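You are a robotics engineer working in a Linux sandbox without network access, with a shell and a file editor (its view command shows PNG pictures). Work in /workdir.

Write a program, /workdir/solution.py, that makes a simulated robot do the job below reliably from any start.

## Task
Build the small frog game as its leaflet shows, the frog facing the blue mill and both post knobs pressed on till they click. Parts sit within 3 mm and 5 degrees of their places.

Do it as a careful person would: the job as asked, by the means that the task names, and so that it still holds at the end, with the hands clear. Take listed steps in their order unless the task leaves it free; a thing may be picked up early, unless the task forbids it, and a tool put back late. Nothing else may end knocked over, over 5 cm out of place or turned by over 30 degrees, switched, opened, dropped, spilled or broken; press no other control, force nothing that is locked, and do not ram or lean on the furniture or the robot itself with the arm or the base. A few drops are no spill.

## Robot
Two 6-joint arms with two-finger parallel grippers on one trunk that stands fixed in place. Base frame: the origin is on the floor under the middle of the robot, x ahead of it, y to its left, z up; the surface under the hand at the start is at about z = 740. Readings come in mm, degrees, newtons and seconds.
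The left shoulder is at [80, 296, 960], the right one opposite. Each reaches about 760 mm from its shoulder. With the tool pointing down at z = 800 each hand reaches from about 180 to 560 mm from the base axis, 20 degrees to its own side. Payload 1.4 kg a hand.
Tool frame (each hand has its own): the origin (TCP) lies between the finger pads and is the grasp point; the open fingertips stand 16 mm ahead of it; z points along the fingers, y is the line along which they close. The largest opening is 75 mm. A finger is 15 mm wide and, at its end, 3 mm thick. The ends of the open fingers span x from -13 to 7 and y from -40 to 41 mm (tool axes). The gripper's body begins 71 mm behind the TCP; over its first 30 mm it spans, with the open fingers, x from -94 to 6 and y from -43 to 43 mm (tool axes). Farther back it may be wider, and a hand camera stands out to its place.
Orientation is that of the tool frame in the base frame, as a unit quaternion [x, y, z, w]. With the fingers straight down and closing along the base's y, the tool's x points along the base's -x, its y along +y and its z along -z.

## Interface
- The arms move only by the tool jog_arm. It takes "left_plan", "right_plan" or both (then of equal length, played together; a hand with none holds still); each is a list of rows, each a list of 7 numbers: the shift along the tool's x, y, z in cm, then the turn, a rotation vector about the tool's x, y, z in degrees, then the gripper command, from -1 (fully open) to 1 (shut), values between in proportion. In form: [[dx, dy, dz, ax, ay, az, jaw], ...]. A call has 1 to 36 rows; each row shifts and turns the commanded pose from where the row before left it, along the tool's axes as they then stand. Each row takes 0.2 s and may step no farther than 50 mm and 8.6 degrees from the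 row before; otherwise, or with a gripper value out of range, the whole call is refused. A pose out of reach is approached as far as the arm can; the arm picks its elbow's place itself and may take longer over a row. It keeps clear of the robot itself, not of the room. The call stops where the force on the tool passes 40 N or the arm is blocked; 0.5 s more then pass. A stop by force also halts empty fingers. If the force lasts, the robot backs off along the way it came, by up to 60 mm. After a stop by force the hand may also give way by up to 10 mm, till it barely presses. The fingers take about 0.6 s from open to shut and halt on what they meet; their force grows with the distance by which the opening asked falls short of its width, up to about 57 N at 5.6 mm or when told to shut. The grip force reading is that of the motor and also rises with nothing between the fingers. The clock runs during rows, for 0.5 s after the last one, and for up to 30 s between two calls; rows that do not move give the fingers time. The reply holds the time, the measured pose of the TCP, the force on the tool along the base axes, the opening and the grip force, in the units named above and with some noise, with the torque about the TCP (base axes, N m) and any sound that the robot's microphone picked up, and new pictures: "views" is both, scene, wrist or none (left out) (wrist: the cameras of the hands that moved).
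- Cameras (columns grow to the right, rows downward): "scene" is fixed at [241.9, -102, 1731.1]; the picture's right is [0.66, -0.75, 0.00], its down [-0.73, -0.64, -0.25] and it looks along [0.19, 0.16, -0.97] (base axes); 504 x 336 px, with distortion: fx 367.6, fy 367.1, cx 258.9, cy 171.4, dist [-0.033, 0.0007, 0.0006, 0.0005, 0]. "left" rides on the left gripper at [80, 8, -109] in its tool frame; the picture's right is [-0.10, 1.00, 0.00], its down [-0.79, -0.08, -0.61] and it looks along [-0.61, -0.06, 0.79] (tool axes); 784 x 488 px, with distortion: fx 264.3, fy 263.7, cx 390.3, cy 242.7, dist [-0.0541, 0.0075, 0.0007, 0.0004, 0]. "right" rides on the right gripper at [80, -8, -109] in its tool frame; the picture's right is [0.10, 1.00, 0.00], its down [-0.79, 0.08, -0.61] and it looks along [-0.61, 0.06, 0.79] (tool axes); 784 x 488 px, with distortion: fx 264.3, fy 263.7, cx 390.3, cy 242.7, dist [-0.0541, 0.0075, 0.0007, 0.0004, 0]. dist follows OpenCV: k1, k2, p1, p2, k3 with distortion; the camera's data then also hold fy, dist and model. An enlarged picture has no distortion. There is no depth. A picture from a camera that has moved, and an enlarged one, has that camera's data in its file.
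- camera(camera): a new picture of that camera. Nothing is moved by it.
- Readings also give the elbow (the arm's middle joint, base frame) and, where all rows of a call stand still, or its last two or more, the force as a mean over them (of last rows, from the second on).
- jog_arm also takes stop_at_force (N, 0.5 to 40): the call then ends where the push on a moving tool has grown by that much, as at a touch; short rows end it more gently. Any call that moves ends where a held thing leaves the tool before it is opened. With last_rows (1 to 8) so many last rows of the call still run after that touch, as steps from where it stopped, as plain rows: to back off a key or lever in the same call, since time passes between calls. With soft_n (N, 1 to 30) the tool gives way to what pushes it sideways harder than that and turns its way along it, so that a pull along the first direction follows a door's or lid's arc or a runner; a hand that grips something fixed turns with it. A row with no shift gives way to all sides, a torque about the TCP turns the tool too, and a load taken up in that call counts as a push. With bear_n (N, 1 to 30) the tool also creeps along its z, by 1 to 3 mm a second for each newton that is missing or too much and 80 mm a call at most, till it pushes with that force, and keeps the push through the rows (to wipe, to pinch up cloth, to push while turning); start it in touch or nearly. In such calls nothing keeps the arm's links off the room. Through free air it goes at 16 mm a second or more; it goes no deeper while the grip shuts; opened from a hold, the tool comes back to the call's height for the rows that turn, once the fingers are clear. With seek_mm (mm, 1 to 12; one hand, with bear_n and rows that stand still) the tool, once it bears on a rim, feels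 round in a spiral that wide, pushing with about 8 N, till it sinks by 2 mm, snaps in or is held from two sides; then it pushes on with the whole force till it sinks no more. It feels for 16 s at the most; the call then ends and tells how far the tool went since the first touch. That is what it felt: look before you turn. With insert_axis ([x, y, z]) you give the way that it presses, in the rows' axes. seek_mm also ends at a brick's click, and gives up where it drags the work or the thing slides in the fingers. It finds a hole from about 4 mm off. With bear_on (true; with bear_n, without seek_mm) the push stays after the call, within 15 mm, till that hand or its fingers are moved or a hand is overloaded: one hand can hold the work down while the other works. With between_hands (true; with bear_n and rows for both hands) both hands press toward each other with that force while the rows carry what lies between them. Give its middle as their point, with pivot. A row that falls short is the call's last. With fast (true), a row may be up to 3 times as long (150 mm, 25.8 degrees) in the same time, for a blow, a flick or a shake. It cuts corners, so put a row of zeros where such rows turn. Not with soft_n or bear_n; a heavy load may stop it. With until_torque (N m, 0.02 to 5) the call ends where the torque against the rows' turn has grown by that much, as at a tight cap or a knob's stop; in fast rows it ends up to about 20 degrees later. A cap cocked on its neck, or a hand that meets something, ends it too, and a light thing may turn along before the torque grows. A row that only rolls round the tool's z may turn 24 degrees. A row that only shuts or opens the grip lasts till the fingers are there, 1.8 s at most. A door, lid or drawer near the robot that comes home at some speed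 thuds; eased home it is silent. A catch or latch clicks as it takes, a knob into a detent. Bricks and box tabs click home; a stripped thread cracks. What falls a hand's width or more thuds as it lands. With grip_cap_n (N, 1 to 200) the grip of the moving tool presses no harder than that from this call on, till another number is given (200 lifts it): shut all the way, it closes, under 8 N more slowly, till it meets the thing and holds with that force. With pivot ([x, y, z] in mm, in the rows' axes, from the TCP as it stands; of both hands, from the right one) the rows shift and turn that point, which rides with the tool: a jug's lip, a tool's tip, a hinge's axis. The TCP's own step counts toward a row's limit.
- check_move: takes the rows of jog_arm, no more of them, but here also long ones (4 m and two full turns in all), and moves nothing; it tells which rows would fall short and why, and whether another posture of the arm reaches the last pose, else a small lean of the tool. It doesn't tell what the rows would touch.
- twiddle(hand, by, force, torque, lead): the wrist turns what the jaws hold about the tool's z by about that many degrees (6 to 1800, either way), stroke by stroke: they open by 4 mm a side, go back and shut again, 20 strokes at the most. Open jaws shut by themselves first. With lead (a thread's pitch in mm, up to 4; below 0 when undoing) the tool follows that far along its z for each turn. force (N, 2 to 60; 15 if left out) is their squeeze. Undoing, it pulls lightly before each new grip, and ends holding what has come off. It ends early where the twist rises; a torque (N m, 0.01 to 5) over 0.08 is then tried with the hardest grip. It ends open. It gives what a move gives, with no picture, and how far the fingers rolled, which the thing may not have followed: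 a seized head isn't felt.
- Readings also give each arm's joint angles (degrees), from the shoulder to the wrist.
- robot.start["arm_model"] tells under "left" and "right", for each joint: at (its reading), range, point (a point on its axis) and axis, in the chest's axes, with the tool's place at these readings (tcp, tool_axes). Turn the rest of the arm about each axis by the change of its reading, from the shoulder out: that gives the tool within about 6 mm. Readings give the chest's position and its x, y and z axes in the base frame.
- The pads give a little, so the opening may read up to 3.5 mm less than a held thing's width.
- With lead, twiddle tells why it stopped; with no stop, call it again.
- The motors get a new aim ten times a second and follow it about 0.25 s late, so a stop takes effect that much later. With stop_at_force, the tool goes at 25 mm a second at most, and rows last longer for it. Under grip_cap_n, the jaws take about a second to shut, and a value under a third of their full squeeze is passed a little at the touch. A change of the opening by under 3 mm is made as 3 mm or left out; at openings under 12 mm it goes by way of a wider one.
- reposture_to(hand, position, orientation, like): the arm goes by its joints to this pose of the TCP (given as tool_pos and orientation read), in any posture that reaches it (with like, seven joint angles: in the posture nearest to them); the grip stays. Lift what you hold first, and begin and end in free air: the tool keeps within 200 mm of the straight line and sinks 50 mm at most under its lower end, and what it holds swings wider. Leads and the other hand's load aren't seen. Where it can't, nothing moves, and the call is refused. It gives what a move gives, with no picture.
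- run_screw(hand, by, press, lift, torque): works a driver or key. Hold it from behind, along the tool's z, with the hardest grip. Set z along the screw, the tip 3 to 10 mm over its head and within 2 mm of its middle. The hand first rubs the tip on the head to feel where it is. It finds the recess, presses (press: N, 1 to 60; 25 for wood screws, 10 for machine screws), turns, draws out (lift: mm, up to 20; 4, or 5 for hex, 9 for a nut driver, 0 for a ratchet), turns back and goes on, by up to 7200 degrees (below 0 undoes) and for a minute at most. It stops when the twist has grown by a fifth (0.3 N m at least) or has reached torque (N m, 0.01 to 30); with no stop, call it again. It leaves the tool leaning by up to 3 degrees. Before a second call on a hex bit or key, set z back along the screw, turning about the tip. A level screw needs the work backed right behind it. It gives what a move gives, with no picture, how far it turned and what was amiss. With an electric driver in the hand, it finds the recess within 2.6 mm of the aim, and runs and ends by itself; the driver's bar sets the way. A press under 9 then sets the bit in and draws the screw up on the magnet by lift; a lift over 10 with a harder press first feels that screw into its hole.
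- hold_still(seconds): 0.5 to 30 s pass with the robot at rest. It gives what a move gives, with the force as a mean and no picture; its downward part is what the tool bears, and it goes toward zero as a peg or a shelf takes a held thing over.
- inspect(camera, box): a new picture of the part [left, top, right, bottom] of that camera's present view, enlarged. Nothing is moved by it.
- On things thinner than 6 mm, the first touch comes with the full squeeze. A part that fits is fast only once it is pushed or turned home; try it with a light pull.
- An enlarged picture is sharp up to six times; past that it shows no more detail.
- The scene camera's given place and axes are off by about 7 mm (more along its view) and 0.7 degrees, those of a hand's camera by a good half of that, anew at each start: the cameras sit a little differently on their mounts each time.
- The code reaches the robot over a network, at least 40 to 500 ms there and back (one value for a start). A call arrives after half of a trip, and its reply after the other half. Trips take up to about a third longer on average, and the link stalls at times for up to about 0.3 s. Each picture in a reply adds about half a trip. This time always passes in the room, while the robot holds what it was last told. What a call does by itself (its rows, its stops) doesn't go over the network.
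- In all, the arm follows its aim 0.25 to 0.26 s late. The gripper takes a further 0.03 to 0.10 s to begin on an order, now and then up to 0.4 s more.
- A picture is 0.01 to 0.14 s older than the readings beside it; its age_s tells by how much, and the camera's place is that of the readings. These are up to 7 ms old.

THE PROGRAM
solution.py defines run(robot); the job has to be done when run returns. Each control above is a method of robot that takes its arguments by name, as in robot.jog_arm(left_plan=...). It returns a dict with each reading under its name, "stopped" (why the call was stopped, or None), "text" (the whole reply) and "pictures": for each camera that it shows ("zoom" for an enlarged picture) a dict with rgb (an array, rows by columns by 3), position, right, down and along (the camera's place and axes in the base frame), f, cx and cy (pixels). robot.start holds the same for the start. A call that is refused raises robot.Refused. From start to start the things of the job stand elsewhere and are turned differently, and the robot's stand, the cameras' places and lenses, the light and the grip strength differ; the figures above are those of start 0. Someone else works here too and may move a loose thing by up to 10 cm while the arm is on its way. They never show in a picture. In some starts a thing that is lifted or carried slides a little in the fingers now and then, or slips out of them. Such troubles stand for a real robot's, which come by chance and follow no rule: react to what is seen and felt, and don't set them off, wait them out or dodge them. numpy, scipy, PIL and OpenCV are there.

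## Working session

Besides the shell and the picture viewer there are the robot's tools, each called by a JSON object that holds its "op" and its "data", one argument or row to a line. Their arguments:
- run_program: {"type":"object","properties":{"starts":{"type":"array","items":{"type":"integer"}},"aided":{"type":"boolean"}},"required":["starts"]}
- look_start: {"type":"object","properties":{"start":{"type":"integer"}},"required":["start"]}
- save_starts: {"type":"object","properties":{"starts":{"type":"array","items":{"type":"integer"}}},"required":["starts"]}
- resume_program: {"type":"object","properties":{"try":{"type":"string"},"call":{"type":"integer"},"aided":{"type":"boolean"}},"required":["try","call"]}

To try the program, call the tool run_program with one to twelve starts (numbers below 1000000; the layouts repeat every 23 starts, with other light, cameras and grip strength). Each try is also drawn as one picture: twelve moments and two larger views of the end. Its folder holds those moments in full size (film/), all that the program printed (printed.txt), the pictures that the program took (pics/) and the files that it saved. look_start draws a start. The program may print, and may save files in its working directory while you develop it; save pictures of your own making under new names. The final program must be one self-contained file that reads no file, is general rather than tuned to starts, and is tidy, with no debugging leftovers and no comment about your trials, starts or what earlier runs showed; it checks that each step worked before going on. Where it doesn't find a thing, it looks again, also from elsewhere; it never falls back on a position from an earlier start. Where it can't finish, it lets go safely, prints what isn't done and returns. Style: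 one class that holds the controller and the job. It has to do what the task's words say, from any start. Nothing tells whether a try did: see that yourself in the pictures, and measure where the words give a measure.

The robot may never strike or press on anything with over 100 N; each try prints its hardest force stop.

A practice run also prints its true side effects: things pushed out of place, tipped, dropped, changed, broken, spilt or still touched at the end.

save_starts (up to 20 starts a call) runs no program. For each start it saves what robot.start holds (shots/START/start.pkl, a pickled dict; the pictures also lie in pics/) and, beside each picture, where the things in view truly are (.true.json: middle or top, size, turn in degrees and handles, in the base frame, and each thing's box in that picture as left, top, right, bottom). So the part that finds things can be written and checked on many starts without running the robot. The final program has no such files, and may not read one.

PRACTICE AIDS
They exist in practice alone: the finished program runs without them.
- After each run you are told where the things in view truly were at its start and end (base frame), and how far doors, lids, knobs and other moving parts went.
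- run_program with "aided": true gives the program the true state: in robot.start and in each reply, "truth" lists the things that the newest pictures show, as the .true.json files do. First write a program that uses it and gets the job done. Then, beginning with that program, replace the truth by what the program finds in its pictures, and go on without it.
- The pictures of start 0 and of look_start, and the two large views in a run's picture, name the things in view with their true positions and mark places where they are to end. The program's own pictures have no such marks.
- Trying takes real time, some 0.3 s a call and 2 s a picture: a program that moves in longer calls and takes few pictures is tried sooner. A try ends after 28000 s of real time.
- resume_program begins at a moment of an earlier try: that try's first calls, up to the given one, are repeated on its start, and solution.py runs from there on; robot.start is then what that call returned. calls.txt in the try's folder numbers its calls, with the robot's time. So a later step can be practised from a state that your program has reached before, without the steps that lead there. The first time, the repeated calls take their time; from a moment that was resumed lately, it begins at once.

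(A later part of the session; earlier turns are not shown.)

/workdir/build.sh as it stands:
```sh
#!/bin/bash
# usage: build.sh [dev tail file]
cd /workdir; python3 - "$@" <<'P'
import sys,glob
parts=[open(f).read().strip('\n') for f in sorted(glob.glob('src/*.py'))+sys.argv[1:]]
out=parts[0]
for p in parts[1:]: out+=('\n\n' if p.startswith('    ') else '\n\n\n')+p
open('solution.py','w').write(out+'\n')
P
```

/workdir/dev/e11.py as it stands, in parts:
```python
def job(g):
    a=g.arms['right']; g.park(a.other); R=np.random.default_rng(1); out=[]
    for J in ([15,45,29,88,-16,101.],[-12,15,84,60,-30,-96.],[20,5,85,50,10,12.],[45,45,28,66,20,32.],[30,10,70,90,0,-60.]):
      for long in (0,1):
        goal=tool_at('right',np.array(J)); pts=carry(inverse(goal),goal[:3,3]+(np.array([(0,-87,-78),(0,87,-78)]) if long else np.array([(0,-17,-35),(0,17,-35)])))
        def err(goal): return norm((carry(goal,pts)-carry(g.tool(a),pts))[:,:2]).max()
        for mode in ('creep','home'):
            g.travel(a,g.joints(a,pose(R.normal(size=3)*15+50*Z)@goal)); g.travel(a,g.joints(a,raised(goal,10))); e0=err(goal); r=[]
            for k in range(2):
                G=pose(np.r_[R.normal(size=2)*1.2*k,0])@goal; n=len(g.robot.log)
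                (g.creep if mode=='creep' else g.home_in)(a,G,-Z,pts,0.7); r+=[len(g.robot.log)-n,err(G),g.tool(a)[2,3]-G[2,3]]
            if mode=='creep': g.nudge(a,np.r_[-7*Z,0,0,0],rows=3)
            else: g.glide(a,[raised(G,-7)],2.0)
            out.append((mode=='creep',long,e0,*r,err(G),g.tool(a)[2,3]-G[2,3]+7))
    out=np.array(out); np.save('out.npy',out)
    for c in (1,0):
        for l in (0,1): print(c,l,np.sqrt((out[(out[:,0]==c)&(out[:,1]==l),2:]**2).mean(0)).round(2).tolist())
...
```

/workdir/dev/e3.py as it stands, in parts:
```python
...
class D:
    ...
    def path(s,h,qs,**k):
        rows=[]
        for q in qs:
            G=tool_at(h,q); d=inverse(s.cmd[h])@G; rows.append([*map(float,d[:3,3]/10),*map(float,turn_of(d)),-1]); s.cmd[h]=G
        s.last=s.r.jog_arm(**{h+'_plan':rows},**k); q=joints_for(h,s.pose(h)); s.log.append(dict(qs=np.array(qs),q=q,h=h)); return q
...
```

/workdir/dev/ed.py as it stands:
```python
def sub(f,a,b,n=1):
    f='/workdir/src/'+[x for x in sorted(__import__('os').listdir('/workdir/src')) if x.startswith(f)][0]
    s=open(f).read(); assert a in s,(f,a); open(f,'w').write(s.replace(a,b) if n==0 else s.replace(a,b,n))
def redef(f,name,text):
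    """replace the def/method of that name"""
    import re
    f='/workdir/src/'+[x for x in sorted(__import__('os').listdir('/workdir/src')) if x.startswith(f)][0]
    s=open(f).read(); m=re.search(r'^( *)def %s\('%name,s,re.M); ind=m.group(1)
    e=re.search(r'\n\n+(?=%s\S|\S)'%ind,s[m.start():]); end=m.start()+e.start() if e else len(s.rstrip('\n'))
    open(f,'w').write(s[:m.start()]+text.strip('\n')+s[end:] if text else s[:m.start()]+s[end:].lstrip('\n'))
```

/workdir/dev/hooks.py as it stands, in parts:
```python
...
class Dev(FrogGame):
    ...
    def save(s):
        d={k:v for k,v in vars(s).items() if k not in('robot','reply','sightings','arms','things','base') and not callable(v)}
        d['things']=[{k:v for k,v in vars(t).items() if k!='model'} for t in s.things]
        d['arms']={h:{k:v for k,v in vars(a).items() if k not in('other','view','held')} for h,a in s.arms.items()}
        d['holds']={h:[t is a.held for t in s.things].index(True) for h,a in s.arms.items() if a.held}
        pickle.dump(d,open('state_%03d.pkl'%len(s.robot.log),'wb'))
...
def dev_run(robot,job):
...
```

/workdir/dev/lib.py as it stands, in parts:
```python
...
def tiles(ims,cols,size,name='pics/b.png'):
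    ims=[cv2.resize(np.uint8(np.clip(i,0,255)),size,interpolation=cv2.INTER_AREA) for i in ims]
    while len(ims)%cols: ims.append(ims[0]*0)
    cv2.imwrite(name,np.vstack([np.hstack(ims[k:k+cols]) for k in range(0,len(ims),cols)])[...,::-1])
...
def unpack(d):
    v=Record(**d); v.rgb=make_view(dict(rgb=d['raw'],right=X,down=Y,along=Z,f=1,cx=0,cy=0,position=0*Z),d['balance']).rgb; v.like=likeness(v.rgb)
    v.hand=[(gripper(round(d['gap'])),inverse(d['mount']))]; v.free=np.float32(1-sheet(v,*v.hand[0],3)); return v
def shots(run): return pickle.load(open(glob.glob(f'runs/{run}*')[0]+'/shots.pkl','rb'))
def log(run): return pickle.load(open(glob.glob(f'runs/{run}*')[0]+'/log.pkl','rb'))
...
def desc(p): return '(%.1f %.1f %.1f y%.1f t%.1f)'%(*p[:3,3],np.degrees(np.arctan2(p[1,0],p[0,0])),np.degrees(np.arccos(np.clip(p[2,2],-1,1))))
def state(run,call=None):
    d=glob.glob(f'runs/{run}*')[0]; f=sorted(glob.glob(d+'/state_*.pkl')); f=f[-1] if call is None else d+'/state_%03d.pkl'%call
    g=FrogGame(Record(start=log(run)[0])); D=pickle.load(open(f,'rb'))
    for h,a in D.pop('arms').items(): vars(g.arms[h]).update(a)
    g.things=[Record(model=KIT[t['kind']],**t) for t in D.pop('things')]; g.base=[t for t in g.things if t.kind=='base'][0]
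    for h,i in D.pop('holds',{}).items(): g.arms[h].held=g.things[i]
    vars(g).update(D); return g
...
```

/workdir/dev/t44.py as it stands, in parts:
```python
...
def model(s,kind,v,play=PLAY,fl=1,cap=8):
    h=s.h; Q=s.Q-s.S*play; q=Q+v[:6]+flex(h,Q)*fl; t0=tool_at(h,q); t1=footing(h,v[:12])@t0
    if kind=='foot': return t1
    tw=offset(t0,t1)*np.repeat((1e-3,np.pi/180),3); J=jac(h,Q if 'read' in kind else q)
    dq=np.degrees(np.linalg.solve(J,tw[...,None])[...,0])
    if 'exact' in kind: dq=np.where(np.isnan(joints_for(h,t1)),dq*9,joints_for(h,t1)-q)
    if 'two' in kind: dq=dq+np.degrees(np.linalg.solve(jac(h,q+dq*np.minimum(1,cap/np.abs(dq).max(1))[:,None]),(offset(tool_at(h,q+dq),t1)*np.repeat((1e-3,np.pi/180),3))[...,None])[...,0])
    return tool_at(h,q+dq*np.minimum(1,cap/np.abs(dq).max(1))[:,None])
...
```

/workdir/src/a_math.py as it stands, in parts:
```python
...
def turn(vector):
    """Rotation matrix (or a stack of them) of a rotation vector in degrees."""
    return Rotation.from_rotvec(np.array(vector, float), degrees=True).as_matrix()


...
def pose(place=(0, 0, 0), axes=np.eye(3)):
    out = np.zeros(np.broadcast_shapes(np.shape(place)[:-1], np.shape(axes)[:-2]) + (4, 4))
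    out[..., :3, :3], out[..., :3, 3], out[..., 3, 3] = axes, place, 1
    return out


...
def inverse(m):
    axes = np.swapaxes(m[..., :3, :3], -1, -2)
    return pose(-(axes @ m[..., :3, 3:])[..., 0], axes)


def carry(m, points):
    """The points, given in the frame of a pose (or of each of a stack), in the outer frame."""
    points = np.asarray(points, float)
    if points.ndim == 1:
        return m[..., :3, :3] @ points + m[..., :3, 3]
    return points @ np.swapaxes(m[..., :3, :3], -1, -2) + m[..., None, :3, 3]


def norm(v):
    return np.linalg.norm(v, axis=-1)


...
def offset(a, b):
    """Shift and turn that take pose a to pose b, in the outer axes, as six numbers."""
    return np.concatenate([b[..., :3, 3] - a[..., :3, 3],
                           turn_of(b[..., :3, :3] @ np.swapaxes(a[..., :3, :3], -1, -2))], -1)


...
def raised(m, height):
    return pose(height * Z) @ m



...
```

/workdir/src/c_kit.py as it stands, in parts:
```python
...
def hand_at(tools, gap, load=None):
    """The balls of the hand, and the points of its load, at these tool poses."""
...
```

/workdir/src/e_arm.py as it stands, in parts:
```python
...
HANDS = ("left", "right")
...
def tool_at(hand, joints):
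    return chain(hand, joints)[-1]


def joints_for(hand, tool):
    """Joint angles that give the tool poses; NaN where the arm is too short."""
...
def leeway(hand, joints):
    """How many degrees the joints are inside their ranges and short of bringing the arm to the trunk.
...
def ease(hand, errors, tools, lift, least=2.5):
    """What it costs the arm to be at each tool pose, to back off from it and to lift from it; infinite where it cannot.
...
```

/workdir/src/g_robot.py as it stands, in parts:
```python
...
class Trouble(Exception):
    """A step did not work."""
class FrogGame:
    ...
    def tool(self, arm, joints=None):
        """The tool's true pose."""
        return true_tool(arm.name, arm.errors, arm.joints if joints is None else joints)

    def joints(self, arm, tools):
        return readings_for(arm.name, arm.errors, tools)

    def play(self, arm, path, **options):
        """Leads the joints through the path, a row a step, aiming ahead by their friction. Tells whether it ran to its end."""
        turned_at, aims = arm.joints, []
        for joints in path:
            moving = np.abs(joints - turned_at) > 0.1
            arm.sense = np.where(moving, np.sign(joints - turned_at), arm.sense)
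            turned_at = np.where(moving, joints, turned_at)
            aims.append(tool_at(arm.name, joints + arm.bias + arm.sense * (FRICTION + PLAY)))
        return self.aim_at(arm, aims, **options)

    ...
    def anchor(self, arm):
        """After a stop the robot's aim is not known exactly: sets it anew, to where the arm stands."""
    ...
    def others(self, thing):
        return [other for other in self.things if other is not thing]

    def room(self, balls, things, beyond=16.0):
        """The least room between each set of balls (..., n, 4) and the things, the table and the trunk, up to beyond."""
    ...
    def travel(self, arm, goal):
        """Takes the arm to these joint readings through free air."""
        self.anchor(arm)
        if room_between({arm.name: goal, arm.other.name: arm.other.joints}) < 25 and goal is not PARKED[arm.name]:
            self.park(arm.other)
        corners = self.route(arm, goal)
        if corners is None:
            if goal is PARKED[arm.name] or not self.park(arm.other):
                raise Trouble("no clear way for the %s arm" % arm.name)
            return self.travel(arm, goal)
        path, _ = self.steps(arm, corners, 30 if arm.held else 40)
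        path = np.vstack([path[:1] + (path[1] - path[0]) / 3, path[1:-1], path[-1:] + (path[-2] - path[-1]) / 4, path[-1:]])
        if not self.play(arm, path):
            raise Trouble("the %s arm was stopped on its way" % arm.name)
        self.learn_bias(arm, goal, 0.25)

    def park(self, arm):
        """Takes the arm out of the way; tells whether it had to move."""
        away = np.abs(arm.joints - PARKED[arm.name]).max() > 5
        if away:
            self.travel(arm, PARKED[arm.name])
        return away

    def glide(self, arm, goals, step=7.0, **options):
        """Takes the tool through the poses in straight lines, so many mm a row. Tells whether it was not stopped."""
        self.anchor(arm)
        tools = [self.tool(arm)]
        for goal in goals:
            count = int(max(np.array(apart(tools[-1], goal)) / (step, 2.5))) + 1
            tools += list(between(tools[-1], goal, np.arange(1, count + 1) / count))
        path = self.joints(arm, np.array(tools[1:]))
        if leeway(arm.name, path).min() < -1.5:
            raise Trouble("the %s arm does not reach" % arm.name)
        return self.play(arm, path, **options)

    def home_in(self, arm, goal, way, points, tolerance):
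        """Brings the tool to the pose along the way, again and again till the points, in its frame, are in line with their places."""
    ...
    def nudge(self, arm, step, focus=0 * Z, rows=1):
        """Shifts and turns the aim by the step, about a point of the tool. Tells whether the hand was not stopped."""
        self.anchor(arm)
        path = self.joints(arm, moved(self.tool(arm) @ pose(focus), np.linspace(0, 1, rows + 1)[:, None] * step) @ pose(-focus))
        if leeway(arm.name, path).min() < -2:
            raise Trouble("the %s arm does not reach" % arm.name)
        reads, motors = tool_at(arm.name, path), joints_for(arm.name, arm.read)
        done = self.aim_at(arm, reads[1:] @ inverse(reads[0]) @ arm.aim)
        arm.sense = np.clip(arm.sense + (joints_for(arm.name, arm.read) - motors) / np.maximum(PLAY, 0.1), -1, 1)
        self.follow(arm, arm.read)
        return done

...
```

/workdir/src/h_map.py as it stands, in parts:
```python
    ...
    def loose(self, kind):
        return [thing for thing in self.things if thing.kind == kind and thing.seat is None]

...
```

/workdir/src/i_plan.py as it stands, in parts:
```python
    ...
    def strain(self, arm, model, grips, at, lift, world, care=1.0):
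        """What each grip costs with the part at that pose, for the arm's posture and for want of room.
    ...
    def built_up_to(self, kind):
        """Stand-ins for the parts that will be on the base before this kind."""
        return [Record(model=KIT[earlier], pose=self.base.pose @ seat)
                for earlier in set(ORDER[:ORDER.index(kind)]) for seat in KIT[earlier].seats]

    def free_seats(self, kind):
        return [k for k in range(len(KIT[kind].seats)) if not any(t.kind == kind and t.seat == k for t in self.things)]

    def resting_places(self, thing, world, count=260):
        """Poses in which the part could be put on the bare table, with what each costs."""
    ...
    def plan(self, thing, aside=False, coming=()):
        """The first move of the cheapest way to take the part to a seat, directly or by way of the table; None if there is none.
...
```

{"op": "run_program", "data": {
  "starts": [1,6]
}}

```text
start 1: the program ran to its end; ended at 4 s after 3 calls; force stops 0; side effects: none; picture: runs/032_start1/film.png
truly, at the start (base frame, mm): small frog game base middle [455.0, -80.0, 818.0], turned -90.0 degrees; brass frog middle [308.0, -13.0, 777.0], turned -76.0 degrees; blue mill middle [510.0, -351.0, 753.0], turned 38.0 degrees; yellow bridge middle [431.0, -336.0, 760.0], turned -166.0 degrees; sloping side board middle [457.0, 72.0, 785.0], turned 9.0 degrees; yellow bridge middle [647.0, -306.0, 760.0], turned 126.0 degrees; sloping side board middle [451.0, 109.0, 785.0], turned 9.0 degrees; lettered back board middle [445.0, 147.0, 794.0], turned 9.0 degrees; top rail middle [316.0, -44.0, 746.0], turned -83.0 degrees; yellow sun middle [371.0, -356.0, 766.0], turned -135.0 degrees; post knob middle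 [504.0, 253.0, 753.0], turned 42.0 degrees; post knob middle [595.0, 32.0, 753.0], turned 137.0 degrees; brass follower middle [340.0, 500.0, 745.0], turned -90.0 degrees; peg holder middle [415.0, -260.0, 752.0], turned -90.0 degrees; piston wing nut middle [430.0, 470.0, 751.0], turned -90.0 degrees; piston spacer middle [340.0, 600.0, 752.0], turned -90.0 degrees
truly, at the end (base frame, mm): small frog game base middle [455.0, -80.0, 818.0], turned -90.0 degrees; brass frog middle [308.0, -13.0, 777.0], turned -76.0 degrees; blue mill middle [510.0, -351.0, 753.0], turned 38.0 degrees; yellow bridge middle [431.0, -336.0, 760.0], turned -166.0 degrees; sloping side board middle [457.0, 72.0, 785.0], turned 9.0 degrees; yellow bridge middle [647.0, -306.0, 760.0], turned 126.0 degrees; sloping side board middle [451.0, 109.0, 785.0], turned 9.0 degrees; lettered back board middle [445.0, 147.0, 794.0], turned 9.0 degrees; top rail middle [316.0, -44.0, 746.0], turned -83.0 degrees; yellow sun middle [371.0, -356.0, 766.0], turned -135.0 degrees; post knob middle [504.0, 253.0, 753.0], turned 42.0 degrees; post knob middle [595.0, 32.0, 753.0], turned 137.0 degrees; peg holder middle [415.0, -260.0, 752.0], turned -90.0 degrees; brass follower middle [340.0, 500.0, 745.0], turned -90.0 degrees; piston wing nut middle [430.0, 470.0, 751.0], turned -90.0 degrees; piston spacer middle [340.0, 600.0, 752.0], turned -90.0 degrees
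  r = _umath_linalg.det(a, signature=signature)
EXC LinAlgError('SVD did not converge') [('travel', 1178), ('route', 1169), ('clear', 1153), ('steps', 1142), ('apart', 80), ('offset', 69), ('turn_of', 32), ('scipy.spatial.transform._rotation.Rotation.from_matrix', 1159), ('svd', 1862), ('_raise_linalgerror_svd_nonconvergence', 172)]
end call 3 t=4 cpu=3

start 6: the program ran to its end; ended at 4 s after 3 calls; force stops 0; side effects: none; picture: runs/032_start6/film.png
truly, at the start (base frame, mm): small frog game base middle [446.0, 58.0, 818.0], turned -94.0 degrees; brass frog middle [310.0, -201.0, 764.0], turned 63.0 degrees; blue mill middle [389.0, -223.0, 753.0], turned 103.0 degrees; yellow bridge middle [275.0, -47.0, 760.0], turned -55.0 degrees; sloping side board middle [526.0, 272.0, 785.0], turned -25.0 degrees; yellow bridge middle [456.0, -166.0, 760.0], turned 30.0 degrees; sloping side board middle [541.0, 307.0, 785.0], turned -25.0 degrees; lettered back board middle [557.0, 341.0, 794.0], turned -25.0 degrees; top rail middle [312.0, 70.0, 746.0], turned -90.0 degrees; yellow sun middle [603.0, 81.0, 766.0], turned -132.0 degrees; post knob middle [289.0, 306.0, 753.0], turned 91.0 degrees; post knob middle [342.0, 290.0, 753.0], turned 65.0 degrees; peg holder middle [415.0, -110.0, 752.0], turned -90.0 degrees; board holder middle [541.0, 307.0, 754.0], turned -25.0 degrees
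truly, at the end (base frame, mm): small frog game base middle [446.0, 58.0, 818.0], turned -94.0 degrees; brass frog middle [310.0, -201.0, 764.0], turned 63.0 degrees; blue mill middle [389.0, -223.0, 753.0], turned 103.0 degrees; yellow bridge middle [275.0, -47.0, 760.0], turned -55.0 degrees; sloping side board middle [526.0, 272.0, 785.0], turned -25.0 degrees; yellow bridge middle [456.0, -166.0, 760.0], turned 30.0 degrees; sloping side board middle [541.0, 307.0, 785.0], turned -25.0 degrees; lettered back board middle [557.0, 341.0, 794.0], turned -25.0 degrees; top rail middle [312.0, 70.0, 746.0], turned -90.0 degrees; yellow sun middle [603.0, 81.0, 766.0], turned -132.0 degrees; post knob middle [289.0, 306.0, 753.0], turned 91.0 degrees; post knob middle [342.0, 290.0, 753.0], turned 65.0 degrees; peg holder middle [415.0, -110.0, 752.0], turned -90.0 degrees; board holder middle [541.0, 307.0, 754.0], turned -25.0 degrees; brass follower middle [340.0, 650.0, 745.0], turned -90.0 degrees; piston wing nut middle [430.0, 620.0, 751.0], turned -90.0 degrees
  r = _umath_linalg.det(a, signature=signature)
EXC LinAlgError('SVD did not converge') [('travel', 1178), ('route', 1169), ('clear', 1153), ('steps', 1142), ('apart', 80), ('offset', 69), ('turn_of', 32), ('scipy.spatial.transform._rotation.Rotation.from_matrix', 1159), ('svd', 1862), ('_raise_linalgerror_svd_nonconvergence', 172)]
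end call 3 t=4 cpu=3
```

```bash
cd /workdir && python3 - <<'P'
exec(open('dev/ed.py').read())
sub('g','''through free air."""
        self.anchor(arm)
''','''through free air."""
        self.check_reach(arm, goal)
        self.anchor(arm)
''')
sub('g','''        if leeway(arm.name, path).min() < -1.5:
            raise Trouble("the %s arm does not reach" % arm.name)
''','''        self.check_reach(arm, path)
''')
sub('g','''        if leeway(arm.name, path).min() < -2:
            raise Trouble("the %s arm does not reach" % arm.name)
''','''        self.check_reach(arm, path[1:])
''')
sub('g','''    def play(self, arm''','''    def check_reach(self, arm, joints):
        if leeway(arm.name, joints).min() < -2:
            raise Trouble("the %s arm does not reach" % arm.name)

    def play(self, arm''')
P
sed -i 's/g.travel(a,g.joints(a,pose(R.normal(size=3)\*15+50\*Z)@goal))/g.travel(a,np.array(J)+R.normal(size=6)*2+(0,-9,3,0,0,0))/; s/\[15,45,29,88/[15,45,32,85/; s/\[45,45,28,66/[45,42,33,66/' dev/e11.py;  ./build.sh dev/hooks.py dev/e11.py
```

```text
(no output)
```

{"op": "run_program", "data": {
  "starts": [1,6]
}}

```text
start 1: the program ran to its end; ended at 334 s after 236 calls; force stops 0; side effects: none; picture: runs/033_start1/film.png
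truly, at the start (base frame, mm): small frog game base middle [455.0, -80.0, 818.0], turned -90.0 degrees; brass frog middle [308.0, -13.0, 777.0], turned -76.0 degrees; blue mill middle [510.0, -351.0, 753.0], turned 38.0 degrees; yellow bridge middle [431.0, -336.0, 760.0], turned -166.0 degrees; sloping side board middle [457.0, 72.0, 785.0], turned 9.0 degrees; yellow bridge middle [647.0, -306.0, 760.0], turned 126.0 degrees; sloping side board middle [451.0, 109.0, 785.0], turned 9.0 degrees; lettered back board middle [445.0, 147.0, 794.0], turned 9.0 degrees; top rail middle [316.0, -44.0, 746.0], turned -83.0 degrees; yellow sun middle [371.0, -356.0, 766.0], turned -135.0 degrees; post knob middle [504.0, 253.0, 753.0], turned 42.0 degrees; post knob middle [595.0, 32.0, 753.0], turned 137.0 degrees; brass follower middle [340.0, 500.0, 745.0], turned -90.0 degrees; peg holder middle [415.0, -260.0, 752.0], turned -90.0 degrees; piston wing nut middle [430.0, 470.0, 751.0], turned -90.0 degrees; piston spacer middle [340.0, 600.0, 752.0], turned -90.0 degrees
truly, at the end (base frame, mm): small frog game base middle [455.0, -80.0, 818.0], turned -90.0 degrees; brass frog middle [308.0, -13.0, 777.0], turned -76.0 degrees; blue mill middle [510.0, -351.0, 753.0], turned 38.0 degrees; yellow bridge middle [431.0, -336.0, 760.0], turned -166.0 degrees; sloping side board middle [457.0, 72.0, 785.0], turned 9.0 degrees; yellow bridge middle [647.0, -306.0, 760.0], turned 126.0 degrees; sloping side board middle [451.0, 109.0, 785.0], turned 9.0 degrees; lettered back board middle [445.0, 147.0, 794.0], turned 9.0 degrees; top rail middle [316.0, -44.0, 746.0], turned -83.0 degrees; yellow sun middle [371.0, -356.0, 766.0], turned -135.0 degrees; post knob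 middle [504.0, 253.0, 753.0], turned 42.0 degrees; post knob middle [595.0, 32.0, 753.0], turned 137.0 degrees; peg holder middle [415.0, -260.0, 752.0], turned -90.0 degrees; brass follower middle [340.0, 500.0, 745.0], turned -90.0 degrees; piston wing nut middle [430.0, 470.0, 751.0], turned -90.0 degrees; piston spacer middle [340.0, 600.0, 752.0], turned -90.0 degrees
1 0 [1.95, 5.22, 0.53, 0.79, 4.15, 0.63, 1.27, 2.08, 3.99]
1 1 [2.35, 7.56, 0.79, 1.43, 6.8, 1.28, 2.06, 2.19, 4.09]
0 0 [2.39, 3.29, 0.97, 0.73, 3.16, 1.1, 1.5, 1.68, 0.7]
0 1 [2.33, 4.0, 2.16, 3.61, 4.0, 1.8, 3.38, 1.56, 0.53]
end call 236 t=334 cpu=40

start 6: the program ran to its end; ended at 299 s after 235 calls; force stops 0; side effects: none; picture: runs/033_start6/film.png
truly, at the start (base frame, mm): small frog game base middle [446.0, 58.0, 818.0], turned -94.0 degrees; brass frog middle [310.0, -201.0, 764.0], turned 63.0 degrees; blue mill middle [389.0, -223.0, 753.0], turned 103.0 degrees; yellow bridge middle [275.0, -47.0, 760.0], turned -55.0 degrees; sloping side board middle [526.0, 272.0, 785.0], turned -25.0 degrees; yellow bridge middle [456.0, -166.0, 760.0], turned 30.0 degrees; sloping side board middle [541.0, 307.0, 785.0], turned -25.0 degrees; lettered back board middle [557.0, 341.0, 794.0], turned -25.0 degrees; top rail middle [312.0, 70.0, 746.0], turned -90.0 degrees; yellow sun middle [603.0, 81.0, 766.0], turned -132.0 degrees; post knob middle [289.0, 306.0, 753.0], turned 91.0 degrees; post knob middle [342.0, 290.0, 753.0], turned 65.0 degrees; peg holder middle [415.0, -110.0, 752.0], turned -90.0 degrees; board holder middle [541.0, 307.0, 754.0], turned -25.0 degrees
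truly, at the end (base frame, mm): small frog game base middle [446.0, 58.0, 818.0], turned -94.0 degrees; brass frog middle [310.0, -201.0, 764.0], turned 63.0 degrees; blue mill middle [389.0, -223.0, 753.0], turned 103.0 degrees; yellow bridge middle [275.0, -47.0, 760.0], turned -55.0 degrees; sloping side board middle [526.0, 272.0, 785.0], turned -25.0 degrees; yellow bridge middle [456.0, -166.0, 760.0], turned 30.0 degrees; sloping side board middle [541.0, 307.0, 785.0], turned -25.0 degrees; lettered back board middle [557.0, 341.0, 794.0], turned -25.0 degrees; top rail middle [312.0, 70.0, 746.0], turned -90.0 degrees; yellow sun middle [603.0, 81.0, 766.0], turned -132.0 degrees; post knob middle [289.0, 306.0, 753.0], turned 91.0 degrees; post knob middle [342.0, 290.0, 753.0], turned 65.0 degrees; peg holder middle [415.0, -110.0, 752.0], turned -90.0 degrees; board holder middle [541.0, 307.0, 754.0], turned -25.0 degrees; brass follower middle [340.0, 650.0, 745.0], turned -90.0 degrees; piston wing nut middle [430.0, 620.0, 751.0], turned -90.0 degrees
1 0 [1.02, 6.71, 0.66, 1.37, 7.0, 0.92, 1.13, 1.15, 2.19]
1 1 [2.31, 6.74, 0.86, 1.69, 6.72, 0.49, 3.11, 2.13, 4.81]
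0 0 [1.0, 2.76, 1.3, 1.14, 3.03, 1.46, 1.34, 0.95, 1.38]
0 1 [1.97, 2.86, 0.97, 2.14, 2.0, 1.13, 2.58, 1.52, 0.81]
end call 235 t=299 cpu=39
```

```bash
cd /workdir && cat > dev/e11.py <<'P'
def job(g):
    a=g.arms['right']; g.park(a.other); R=np.random.default_rng(1); out=[]
    for J in ([15,45,32,85,-16,101.],[-12,15,84,60,-30,-96.],[20,5,85,50,10,12.],[45,42,33,66,20,32.],[30,10,70,90,0,-60.]):
      for long in (0,1):
        goal=tool_at('right',np.array(J)); pts=carry(inverse(goal),goal[:3,3]+(np.array([(0,-87,-78),(0,87,-78)]) if long else np.array([(0,-17,-35),(0,17,-35)])))
        focus=pts.mean(0)
        def err(goal): return norm((carry(goal,pts)-carry(g.tool(a),pts))[:,:2]).max()
        for mode,(stride,gain,top) in enumerate(((2.0,0.8,1.6),(3.0,0.8,1.6),(2.0,0.6,1.0),(0,0,0))):
            g.travel(a,np.array(J)+R.normal(size=6)*2+(0,-9,3,0,0,0)); g.travel(a,g.joints(a,raised(goal,12)))
            G=pose(np.r_[R.normal(size=2)*1.5,0])@goal; n=len(g.robot.log); tr=[]
            gains,before=np.ones(6),np.zeros(6)
            if not stride:
                g.home_in(a,raised(G,5),-Z,pts,0.7); g.glide(a,[raised(G,-1.5)],2.0); out.append((mode,long,len(g.robot.log)-n,err(G),err(G),0)); continue
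            for k in range(22):
                miss=offset(g.tool(a)@pose(focus),G@pose(focus)); h=-miss[2]; e=err(G); tr.append((h,e))
                if h<-1.5: break
                miss[2]=0
                gains=np.where(miss*before>0.6*before**2,np.minimum(1.4*gains,top),gain); before=miss
                fwd=stride if e<0.8+0.3*max(h-2,0)+0.03*k else 0.5
                g.nudge(a,np.clip(gains*miss,-np.repeat((3.5,1),3),np.repeat((3.5,1),3))+np.r_[-fwd*Z,0,0,0],focus)
            tr=np.array(tr); i=np.argmax(tr[:,0]<0); out.append((mode,long,k,tr[i,1],tr[-1,1],np.diff(tr[:,0]).min()))
    out=np.array(out); np.save('out.npy',out)
    for c in range(4):
        for l in (0,1): o=out[(out[:,0]==c)&(out[:,1]==l),2:]; print(c,l,np.sqrt((o**2).mean(0)).round(2).tolist(),o[:,1].round(1).tolist())
def run(robot): dev_run(robot,job)
P
./build.sh dev/hooks.py dev/e11.py
```

```text
(no output)
```

{"op": "run_program", "data": {
  "starts": [1,6]
}}

```text
start 1: the program ran to its end; ended at 400 s after 279 calls; force stops 0; side effects: none; picture: runs/034_start1/film.png
truly, at the start (base frame, mm): small frog game base middle [455.0, -80.0, 818.0], turned -90.0 degrees; brass frog middle [308.0, -13.0, 777.0], turned -76.0 degrees; blue mill middle [510.0, -351.0, 753.0], turned 38.0 degrees; yellow bridge middle [431.0, -336.0, 760.0], turned -166.0 degrees; sloping side board middle [457.0, 72.0, 785.0], turned 9.0 degrees; yellow bridge middle [647.0, -306.0, 760.0], turned 126.0 degrees; sloping side board middle [451.0, 109.0, 785.0], turned 9.0 degrees; lettered back board middle [445.0, 147.0, 794.0], turned 9.0 degrees; top rail middle [316.0, -44.0, 746.0], turned -83.0 degrees; yellow sun middle [371.0, -356.0, 766.0], turned -135.0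 degrees; post knob middle [504.0, 253.0, 753.0], turned 42.0 degrees; post knob middle [595.0, 32.0, 753.0], turned 137.0 degrees; brass follower middle [340.0, 500.0, 745.0], turned -90.0 degrees; peg holder middle [415.0, -260.0, 752.0], turned -90.0 degrees; piston wing nut middle [430.0, 470.0, 751.0], turned -90.0 degrees; piston spacer middle [340.0, 600.0, 752.0], turned -90.0 degrees
truly, at the end (base frame, mm): small frog game base middle [455.0, -80.0, 818.0], turned -90.0 degrees; brass frog middle [308.0, -13.0, 777.0], turned -76.0 degrees; blue mill middle [510.0, -351.0, 753.0], turned 38.0 degrees; yellow bridge middle [431.0, -336.0, 760.0], turned -166.0 degrees; sloping side board middle [457.0, 72.0, 785.0], turned 9.0 degrees; yellow bridge middle [647.0, -306.0, 760.0], turned 126.0 degrees; sloping side board middle [451.0, 109.0, 785.0], turned 9.0 degrees; lettered back board middle [445.0, 147.0, 794.0], turned 9.0 degrees; top rail middle [316.0, -44.0, 746.0], turned -83.0 degrees; yellow sun middle [371.0, -356.0, 766.0], turned -135.0 degrees; post knob middle [504.0, 253.0, 753.0], turned 42.0 degrees; post knob middle [595.0, 32.0, 753.0], turned 137.0 degrees; peg holder middle [415.0, -260.0, 752.0], turned -90.0 degrees; brass follower middle [340.0, 500.0, 745.0], turned -90.0 degrees; piston wing nut middle [430.0, 470.0, 751.0], turned -90.0 degrees; piston spacer middle [340.0, 600.0, 752.0], turned -90.0 degrees
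0 0 [5.76, 0.94, 1.02, 8.6] [0.5, 1.4, 0.4, 1.3, 0.6]
0 1 [5.46, 1.75, 1.75, 8.32] [2.4, 1.6, 1.2, 1.6, 1.8]
1 0 [4.1, 1.62, 1.48, 9.49] [1.9, 1.4, 0.7, 2.1, 1.7]
1 1 [4.69, 1.65, 1.49, 8.87] [2.2, 2.3, 0.4, 1.7, 0.6]
2 0 [5.9, 0.62, 1.29, 8.45] [0.3, 0.7, 0.3, 0.7, 0.9]
2 1 [6.37, 1.71, 1.76, 8.76] [2.4, 0.9, 0.5, 2.6, 0.8]
3 0 [3.52, 0.91, 0.91, 0.0] [0.7, 0.5, 1.2, 1.2, 0.8]
3 1 [4.82, 1.7, 1.7, 0.0] [1.4, 2.9, 1.5, 0.8, 1.1]
end call 279 t=400 cpu=77

start 6: the program ran to its end; ended at 399 s after 301 calls; force stops 0; side effects: none; picture: runs/034_start6/film.png
truly, at the start (base frame, mm): small frog game base middle [446.0, 58.0, 818.0], turned -94.0 degrees; brass frog middle [310.0, -201.0, 764.0], turned 63.0 degrees; blue mill middle [389.0, -223.0, 753.0], turned 103.0 degrees; yellow bridge middle [275.0, -47.0, 760.0], turned -55.0 degrees; sloping side board middle [526.0, 272.0, 785.0], turned -25.0 degrees; yellow bridge middle [456.0, -166.0, 760.0], turned 30.0 degrees; sloping side board middle [541.0, 307.0, 785.0], turned -25.0 degrees; lettered back board middle [557.0, 341.0, 794.0], turned -25.0 degrees; top rail middle [312.0, 70.0, 746.0], turned -90.0 degrees; yellow sun middle [603.0, 81.0, 766.0], turned -132.0 degrees; post knob middle [289.0, 306.0, 753.0], turned 91.0 degrees; post knob middle [342.0, 290.0, 753.0], turned 65.0 degrees; peg holder middle [415.0, -110.0, 752.0], turned -90.0 degrees; board holder middle [541.0, 307.0, 754.0], turned -25.0 degrees
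truly, at the end (base frame, mm): small frog game base middle [446.0, 58.0, 818.0], turned -94.0 degrees; brass frog middle [310.0, -201.0, 764.0], turned 63.0 degrees; blue mill middle [389.0, -223.0, 753.0], turned 103.0 degrees; yellow bridge middle [275.0, -47.0, 760.0], turned -55.0 degrees; sloping side board middle [526.0, 272.0, 785.0], turned -25.0 degrees; yellow bridge middle [456.0, -166.0, 760.0], turned 30.0 degrees; sloping side board middle [541.0, 307.0, 785.0], turned -25.0 degrees; lettered back board middle [557.0, 341.0, 794.0], turned -25.0 degrees; top rail middle [312.0, 70.0, 746.0], turned -90.0 degrees; yellow sun middle [603.0, 81.0, 766.0], turned -132.0 degrees; post knob middle [289.0, 306.0, 753.0], turned 91.0 degrees; post knob middle [342.0, 290.0, 753.0], turned 65.0 degrees; peg holder middle [415.0, -110.0, 752.0], turned -90.0 degrees; board holder middle [541.0, 307.0, 754.0], turned -25.0 degrees; brass follower middle [340.0, 650.0, 745.0], turned -90.0 degrees; piston wing nut middle [430.0, 620.0, 751.0], turned -90.0 degrees
0 0 [6.71, 1.68, 1.32, 9.8] [1.9, 2.8, 0.7, 1.0, 1.3]
0 1 [6.71, 1.87, 1.8, 6.86] [2.4, 2.2, 1.1, 1.9, 1.5]
1 0 [4.24, 2.14, 2.17, 9.01] [1.8, 0.8, 0.6, 4.1, 1.4]
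1 1 [5.59, 0.96, 0.92, 7.99] [1.0, 0.7, 0.9, 1.1, 1.1]
2 0 [6.86, 0.7, 1.29, 7.51] [0.9, 0.2, 0.4, 1.1, 0.3]
2 1 [7.72, 1.52, 1.53, 6.78] [0.9, 1.7, 0.8, 2.3, 1.4]
3 0 [4.27, 1.51, 1.51, 0.0] [0.8, 1.7, 2.4, 0.5, 1.3]
3 1 [4.82, 1.37, 1.37, 0.0] [1.1, 1.4, 1.1, 2.0, 1.1]
end call 301 t=399 cpu=78
```

```bash
cd /workdir && python3 - <<'P'
exec(open('dev/lib.py').read())
st,L=log('034_start1'); prev=None
for i,(n,k,o,a) in enumerate(L[:100]):
    if 'right_plan' in k and (i<26 or 56<i<80):
        rd=pose(o['right_tool_pos'],Rotation.from_quat(o['right_orientation']).as_matrix())
        if prev is not None: print(i+1,len(k['right_plan']),'daim',(a['right']-pa)[:3,3].round(1),'dread',(rd-prev)[:3,3].round(1),'aim-read',(a['right']-rd)[:3,3].round(1),o['right_ft_force'])
        prev,pa=rd,a['right']
P
```

```text
5 3 daim [  7.4  -5.5 -27.5] dread [  8.4  -3.2 -26.5] aim-read [ 1.8 -0.3 -4.8] [-3.8, -0.9, -2.3]
6 1 daim [ 0.4  1.1 -2. ] dread [ 0.9  0.2 -2.4] aim-read [ 1.3  0.6 -4.3] [-7.7, -1.4, -4.7]
7 1 daim [-0.2  1.3 -2. ] dread [-0.1  1.1  0. ] aim-read [ 1.2  0.8 -6.3] [-1.1, -0.4, 1.3]
8 1 daim [-0.7  1.6 -2. ] dread [-0.4  1.7 -4.2] aim-read [ 1.   0.6 -4.1] [6.4, 2.0, 1.6]
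9 1 daim [-1.2  1.3 -2. ] dread [ -0.2   1.1 -14.3] aim-read [0.  0.9 8.2] [5.1, 1.3, 1.6]
10 4 daim [-29.2   2.6  50.8] dread [-25.5   2.3  52.3] aim-read [-3.7  1.2  6.7] [0.4, -0.2, -0.5]
11 4 daim [ 32.7  -9.9 -43.2] dread [ 28.5  -6.9 -31.8] aim-read [ 0.5 -1.8 -4.7] [0.0, -0.2, 1.5]
12 1 daim [-1.9  1.3 -3. ] dread [-0.9  0.9 -6.2] aim-read [-0.5 -1.3 -1.5] [5.0, 1.3, 2.0]
13 1 daim [-1.4  1.9 -0.5] dread [-1.   1.7 -6.6] aim-read [-0.9 -1.1  4.6] [3.4, 0.3, 0.2]
14 1 daim [-1.3  2.2 -0.5] dread [-0.7  2.  -4.4] aim-read [-1.5 -0.8  8.6] [5.5, 1.1, 1.0]
15 4 daim [-14.8  -4.   67.9] dread [-15.7  -1.4  67.3] aim-read [-0.6 -3.4  9.1] [6.3, 1.1, 2.2]
16 4 daim [ 18.2  -0.2 -61.3] dread [ 16.3  -2.8 -47.1] aim-read [ 1.3 -0.8 -5. ] [1.9, 1.0, 0.8]
17 1 daim [ 1.2  1.2 -2. ] dread [ 1.4  0.7 -2.4] aim-read [ 1.1 -0.2 -4.6] [-4.9, -0.6, -1.6]
18 1 daim [ 0.4  1.3 -2. ] dread [ 1.1  0.5 -1.2] aim-read [ 0.4  0.6 -5.4] [4.0, 0.7, 2.1]
19 1 daim [-0.2  0.6 -2. ] dread [ -0.4   1.4 -11. ] aim-read [ 0.6 -0.2  3.7] [4.9, 1.6, 0.6]
20 1 daim [-0.5  0.8 -0.4] dread [-0.5  1.7 -4.7] aim-read [ 0.6 -1.   7.9] [9.0, 1.9, 2.2]
21 5 daim [ -4.3 -58.8  89. ] dread [ -4.4 -55.8  89.6] aim-read [ 0.7 -4.   7.3] [3.8, 1.1, 1.6]
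22 5 daim [  0.6  60.2 -82.8] dread [  2.9  54.7 -69.7] aim-read [-1.6  1.5 -5.8] [-1.0, -0.2, -0.3]
23 4 daim [ 5.7 -9.5 -1.6] dread [  3.7  -4.  -11.7] aim-read [ 0.4 -4.   4.3] [5.8, 2.2, 2.6]
24 3 daim [-0.5  1.9 -4.5] dread [-0.3  0.2 -6.2] aim-read [ 0.2 -2.3  6.1] [3.8, 0.7, 1.9]
25 3 daim [-27.2  -8.6  10.3] dread [-26.4 -10.2   8.9] aim-read [-0.6 -0.7  7.5] [1.5, 0.8, -1.5]
26 3 daim [23.6 14.2 -5.1] dread [22.1 11.7  6. ] aim-read [ 0.9  1.8 -3.6] [-0.6, -0.8, -0.6]
58 3 daim [ -57.6 -268.1  -43.1] dread [ -57.4 -266.2  -44.8] aim-read [ 0.6 -0.1 -1.9] [-2.8, 0.8, -1.0]
59 1 daim [-0.8  0.3 -3. ] dread [-0.7  0.6 -2.1] aim-read [ 0.5 -0.4 -2.8] [-2.9, 0.2, -0.5]
60 1 daim [-0.2 -0.1 -3. ] dread [ 0.5 -0.3  0. ] aim-read [-0.2 -0.2 -5.8] [-0.6, 0.1, 1.6]
61 1 daim [-0.9 -0.1 -3. ] dread [-0.8 -0.2 -3.6] aim-read [-0.2 -0.1 -5.3] [-0.9, -0.7, 1.6]
62 1 daim [ 0.  -0.7 -3. ] dread [ 0.3 -0.6 -3. ] aim-read [-0.5 -0.2 -5.3] [-0.9, 0.1, 1.9]
63 1 daim [-0.3 -0.3 -3. ] dread [-1.3  0.6 -6.9] aim-read [ 0.5 -1.1 -1.4] [1.1, 0.0, 1.3]
64 4 daim [ 5.8  6.7 74.4] dread [ 4.8  5.6 65.9] aim-read [ 1.5 -0.   7.1] [0.5, -1.0, -0.8]
65 4 daim [ -3.8  -7.5 -58.8] dread [ -1.2  -5.8 -49.6] aim-read [-1.1 -1.7 -2.1] [-2.4, 1.3, -0.1]
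66 1 daim [-2.1 -0.5 -2. ] dread [-1.1 -1.7 -1.3] aim-read [-2.2 -0.5 -2.8] [-0.3, 0.8, -0.2]
67 1 daim [-2.1  0.5 -2. ] dread [-2.3  0.3 -3.9] aim-read [-1.9 -0.3 -1. ] [-1.6, 1.3, -0.3]
68 1 daim [-0.1  0.3 -2. ] dread [-0.5  0.5 -1. ] aim-read [-1.5 -0.5 -2. ] [1.1, -0.5, 1.2]
69 1 daim [ 0.4  0.4 -2. ] dread [-0.1  0.  -5. ] aim-read [-1.  -0.1  1. ] [2.4, -0.7, 2.0]
70 1 daim [ 0.6  0.1 -2. ] dread [ 0.4  0.5 -1.2] aim-read [-0.8 -0.4  0.3] [1.6, -0.3, 0.6]
71 1 daim [ 0.1  0.2 -2. ] dread [-0.3  0.2 -3.5] aim-read [-0.3 -0.4  1.8] [2.7, -0.8, 0.6]
72 3 daim [-26.1  13.5  23.7] dread [-24.1  10.1  24. ] aim-read [-2.3  3.   1.5] [4.2, -0.9, 1.2]
73 3 daim [ 27.9 -16.5 -12.7] dread [ 25.9 -12.7  -9.4] aim-read [-0.4 -0.8 -1.8] [-4.7, 1.8, -1.8]
74 3 daim [ 1.1 -0.2 -9.8] dread [ 2.9 -1.3 -6.4] aim-read [-2.1  0.3 -5.2] [0.8, 0.7, 1.1]
75 4 daim [-1.9 -2.6 -1. ] dread [-2.2 -1.6 -2.7] aim-read [-1.9 -0.7 -3.5] [2.3, -0.9, 1.8]
76 4 daim [1.1 3.2 2.4] dread [0.8 1.9 6.4] aim-read [-1.6  0.6 -7.5] [0.5, 0.6, 1.9]
77 3 daim [-1.1 -2.8 -3.2] dread [-2.1 -0.5 -5.8] aim-read [-0.6 -1.7 -4.9] [-0.1, -0.4, 2.1]
78 3 daim [ 1.8  2.4 -4.5] dread [ 1.8  0.5 -6.1] aim-read [-0.6  0.3 -3.2] [2.7, -0.8, 0.7]
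79 4 daim [-14.9  12.3  64.2] dread [-14.   10.1  55.7] aim-read [-1.5  2.5  5.2] [3.1, -2.6, 1.2]
80 4 daim [ 15.2  -7.3 -46.8] dread [ 12.9  -4.  -39.4] aim-read [ 0.8 -0.8 -2.1] [-3.6, 1.9, -1.8]
```

```bash
cd /workdir && python3 - <<'P'
exec(open('dev/lib.py').read())
for run in ('029','030','033_start1','033_start6','034_start1','034_start6','026_start1'):
    st,L=log(run); E=[]; prev={}
    for i,(n,k,o,a) in enumerate(L):
        for h in HANDS:
            if h+'_plan' in k:
                rd=pose(o[h+'_tool_pos'],Rotation.from_quat(o[h+'_orientation']).as_matrix()); j=joints_for(h,rd)
                rows=np.array(k[h+'_plan']); T=[a[h]]
                for r in rows[::-1]: T.append(T[-1]@inverse(pose(r[:3]*10,turn(r[3:6]))))
                J=joints_for(h,np.array(T[::-1]))
                if 3<=len(rows)<=5 and np.isfinite(J).all() and h in prev and j[2]>45:
                    s=np.zeros(6); d=np.diff(J,axis=0)
                    for x in d: s=np.where(np.abs(x)>0.12,np.sign(x),s)
                    E.append(np.r_[s,J[-1]-j,np.abs(j-prev[h])])
                prev[h]=j
    E=np.array(E); out=[]
    for q in range(6):
        r=[]
        for m in (E[:,12+q]<1,E[:,12+q]>=1):
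            p,n=m&(E[:,q]>0),m&(E[:,q]<0)
            r.append('%.2f(%.2f)'%((np.median(E[p,6+q])-np.median(E[n,6+q]))/2,np.r_[E[p,6+q]-np.median(E[p,6+q]),E[n,6+q]-np.median(E[n,6+q])].std()) if min(p.sum(),n.sum())>2 else '-')
        out.append('/'.join(r))
    print(run,len(E),'  '.join(out))
P
```

```text
029 39 0.20(0.06)/-  -/0.82(0.18)  -/0.38(0.33)  -/0.30(0.28)  0.27(0.20)/-  0.26(0.16)/-
030 62 0.16(0.23)/0.20(0.18)  -/0.87(0.35)  0.48(0.48)/0.27(0.53)  -/0.31(0.74)  0.19(0.32)/0.27(0.57)  0.31(0.31)/-
033_start1 75 0.21(0.15)/0.14(0.08)  0.61(0.16)/0.69(0.17)  -/0.55(0.40)  0.47(0.34)/0.42(0.38)  0.19(0.13)/0.37(0.18)  0.29(0.19)/0.20(0.23)
033_start6 55 0.26(0.17)/0.25(0.16)  0.61(0.15)/0.63(0.15)  -/0.53(0.34)  0.37(0.28)/0.34(0.32)  0.30(0.15)/0.39(0.21)  0.22(0.16)/0.23(0.19)
034_start1 69 0.15(0.13)/0.23(0.16)  0.45(0.20)/0.64(0.22)  -/0.43(0.32)  0.20(0.30)/0.27(0.33)  0.26(0.10)/0.24(0.17)  0.17(0.16)/0.28(0.19)
034_start6 70 0.16(0.12)/0.18(0.15)  0.64(0.34)/0.68(0.21)  -/0.57(0.42)  0.46(0.41)/0.28(0.32)  0.27(0.19)/0.35(0.17)  0.24(0.17)/0.26(0.17)
026_start1 5 -/-  -/-  -/-  -/-  -/-  -/-
```

```bash
cd /workdir && export OMP_NUM_THREADS=1; ls runs/030_start1; cat > dev/t46.py <<'P'
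exec(open('dev/lib.py').read())
g=state('030',700); S=shots('030'); print([(d['call'],d['held']) for d in S[-5:]])
d=S[-1]; a=g.arms['left']; th=g.loose('knob')[0]; a.joints=d['joints']; a.gap=20.7
th.pose=[p for k,p in d['things'] if k=='knob' and p[2,3]<850][0]; a.held=th; a.grip=inverse(g.tool(a))@th.pose; a.width=22.7
print(inverse(a.grip))
later=g.others(th)+g.built_up_to('knob')
pl,c=g.resting_places(th,later)
gr=Record(pose=inverse(a.grip)[None],width=np.array([22.7]))
t=time.time()
for p in pl[:12]:
    T=p@th.model.same@gr.pose[0]; e=ease('left',a.errors,T,30,0.5); print(desc(p),np.isfinite(e).sum(),g.room(hand_at(T,37.7),later).max().round(1),g.strain(a,th.model,gr,p,30,later,0.2)[0])
print(time.time()-t)
seat=g.base.pose@th.model.seats[g.free_seats('knob')[0]]; print(g.strain(a,th.model,gr,seat,18,later,0.2)[0])
import cProfile; cProfile.run('print(g.plan(th))',sort='cumtime')
P
python3 dev/t46.py 2>&1 | head -50; python3 - <<'P'
import json,glob
for f in glob.glob('/workdir/runs/030_start1/*.json')+glob.glob('/workdir/runs/030_start1/film/*.json'): print(f)
P
```

```text
calls.txt
film
film.png
log.pkl
pics
printed.txt
shots.pkl
solution.py
state_194.pkl
state_217.pkl
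state_380.pkl
state_405.pkl
state_436.pkl
state_462.pkl
state_501.pkl
state_583.pkl
state_649.pkl
state_700.pkl
[(700, None), (703, None), (704, None), (706, None), (715, 'knob')]
[[ 0.21 -0.98  0.01  2.91]
 [-0.66 -0.13  0.74 -8.44]
 [-0.72 -0.16 -0.67 21.49]
 [ 0.    0.    0.    1.  ]]
(488.0 244.0 740.0 y-27.2 t0.0) 12 3.7 [1.34]
(300.0 52.0 740.0 y-88.8 t0.0) 4 3.7 [1.34]
(476.0 -344.0 740.0 y93.2 t0.0) 0 3.7 [inf]
(304.0 -156.0 740.0 y-89.3 t0.0) 5 3.7 [1.34]
(604.0 -260.0 740.0 y169.9 t0.0) 0 3.7 [inf]
(580.0 -184.0 740.0 y-148.1 t0.0) 0 3.7 [inf]
(504.0 228.0 740.0 y21.5 t0.0) 12 3.7 [1.34]
(600.0 24.0 740.0 y100.7 t0.0) 8 3.7 [1.99]
(540.0 -360.0 740.0 y166.1 t0.0) 0 3.7 [inf]
(616.0 -212.0 740.0 y-32.0 t0.0) 0 3.7 [inf]
(608.0 -284.0 740.0 y-77.1 t0.0) 0 3.7 [inf]
(620.0 -244.0 740.0 y168.1 t0.0) 0 3.7 [inf]
0.2794771194458008
[inf]
namespace(thing=namespace(model=namespace(pieces=[namespace(points=array([[ 10.7 ,   0.  ,   0.  ],
       [ 10.34,   2.77,   0.  ],
       [  9.27,   5.35,   0.  ],
       [  7.57,   7.57,   0.  ],
       [  5.35,   9.27,   0.  ],
       [  2.77,  10.34,   0.  ],
       [  0.  ,  10.7 ,   0.  ],
       [ -2.77,  10.34,   0.  ],
       [ -5.35,   9.27,   0.  ],
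       [ -7.57,   7.57,   0.  ],
       [ -9.27,   5.35,   0.  ],
       [-10.34,   2.77,   0.  ],
       [-10.7 ,   0.  ,   0.  ],
       [-10.34,  -2.77,   0.  ],
       [ -9.27,  -5.35,   0.  ],
       [ -7.57,  -7.57,   0.  ],
       [ -5.35,  -9.27,   0.  ],
       [ -2.77, -10.34,   0.  ],
       [ -0.  , -10.7 ,   0.  ],
       [  2.77, -10.34,   0.  ],
       [  5.35,  -9.27,   0.  ],
       [  7.57,  -7.57,   0.  ],
       [  9.27,  -5.35,   0.  ],
       [ 10.34,  -2.77,   0.  ],
       [ 10.7 ,   0.  ,  12.  ],
       [ 10.34,   2.77,  12.  ],
       [  9.27,   5.35,  12.  ],
       [  7.57,   7.57,  12.  ],
       [  5.35,   9.27,  12.  ],
       [  2.77,  10.34,  12.  ],
       [  0.  ,  10.7 ,  12.  ],
```

```bash
cd /workdir && export OMP_NUM_THREADS=1; python3 - <<'P'
exec(open('dev/lib.py').read())
ims=[unpack([d for d in shots('029') if d['call']==c][0]).raw for c in (148,156,173)]+[unpack([d for d in shots('030') if d['call']==466][0]).raw[100:380,40:440]]
tiles(ims,2,(784,488))
P
ls runs/030_start1/film | head -30; ls runs/030_start1/pics | head -5
```

```text
00_169s.png
01_216s.png
02_274s.png
03_323s.png
04_417s.png
05_503s.png
06_637s.png
07_748s.png
08_924s.png
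09_1082s.png
10_1354s.png
11_1513s.png
226_zoom.json
226_zoom.png
227_left.json
227_left.png
228_right.json
```

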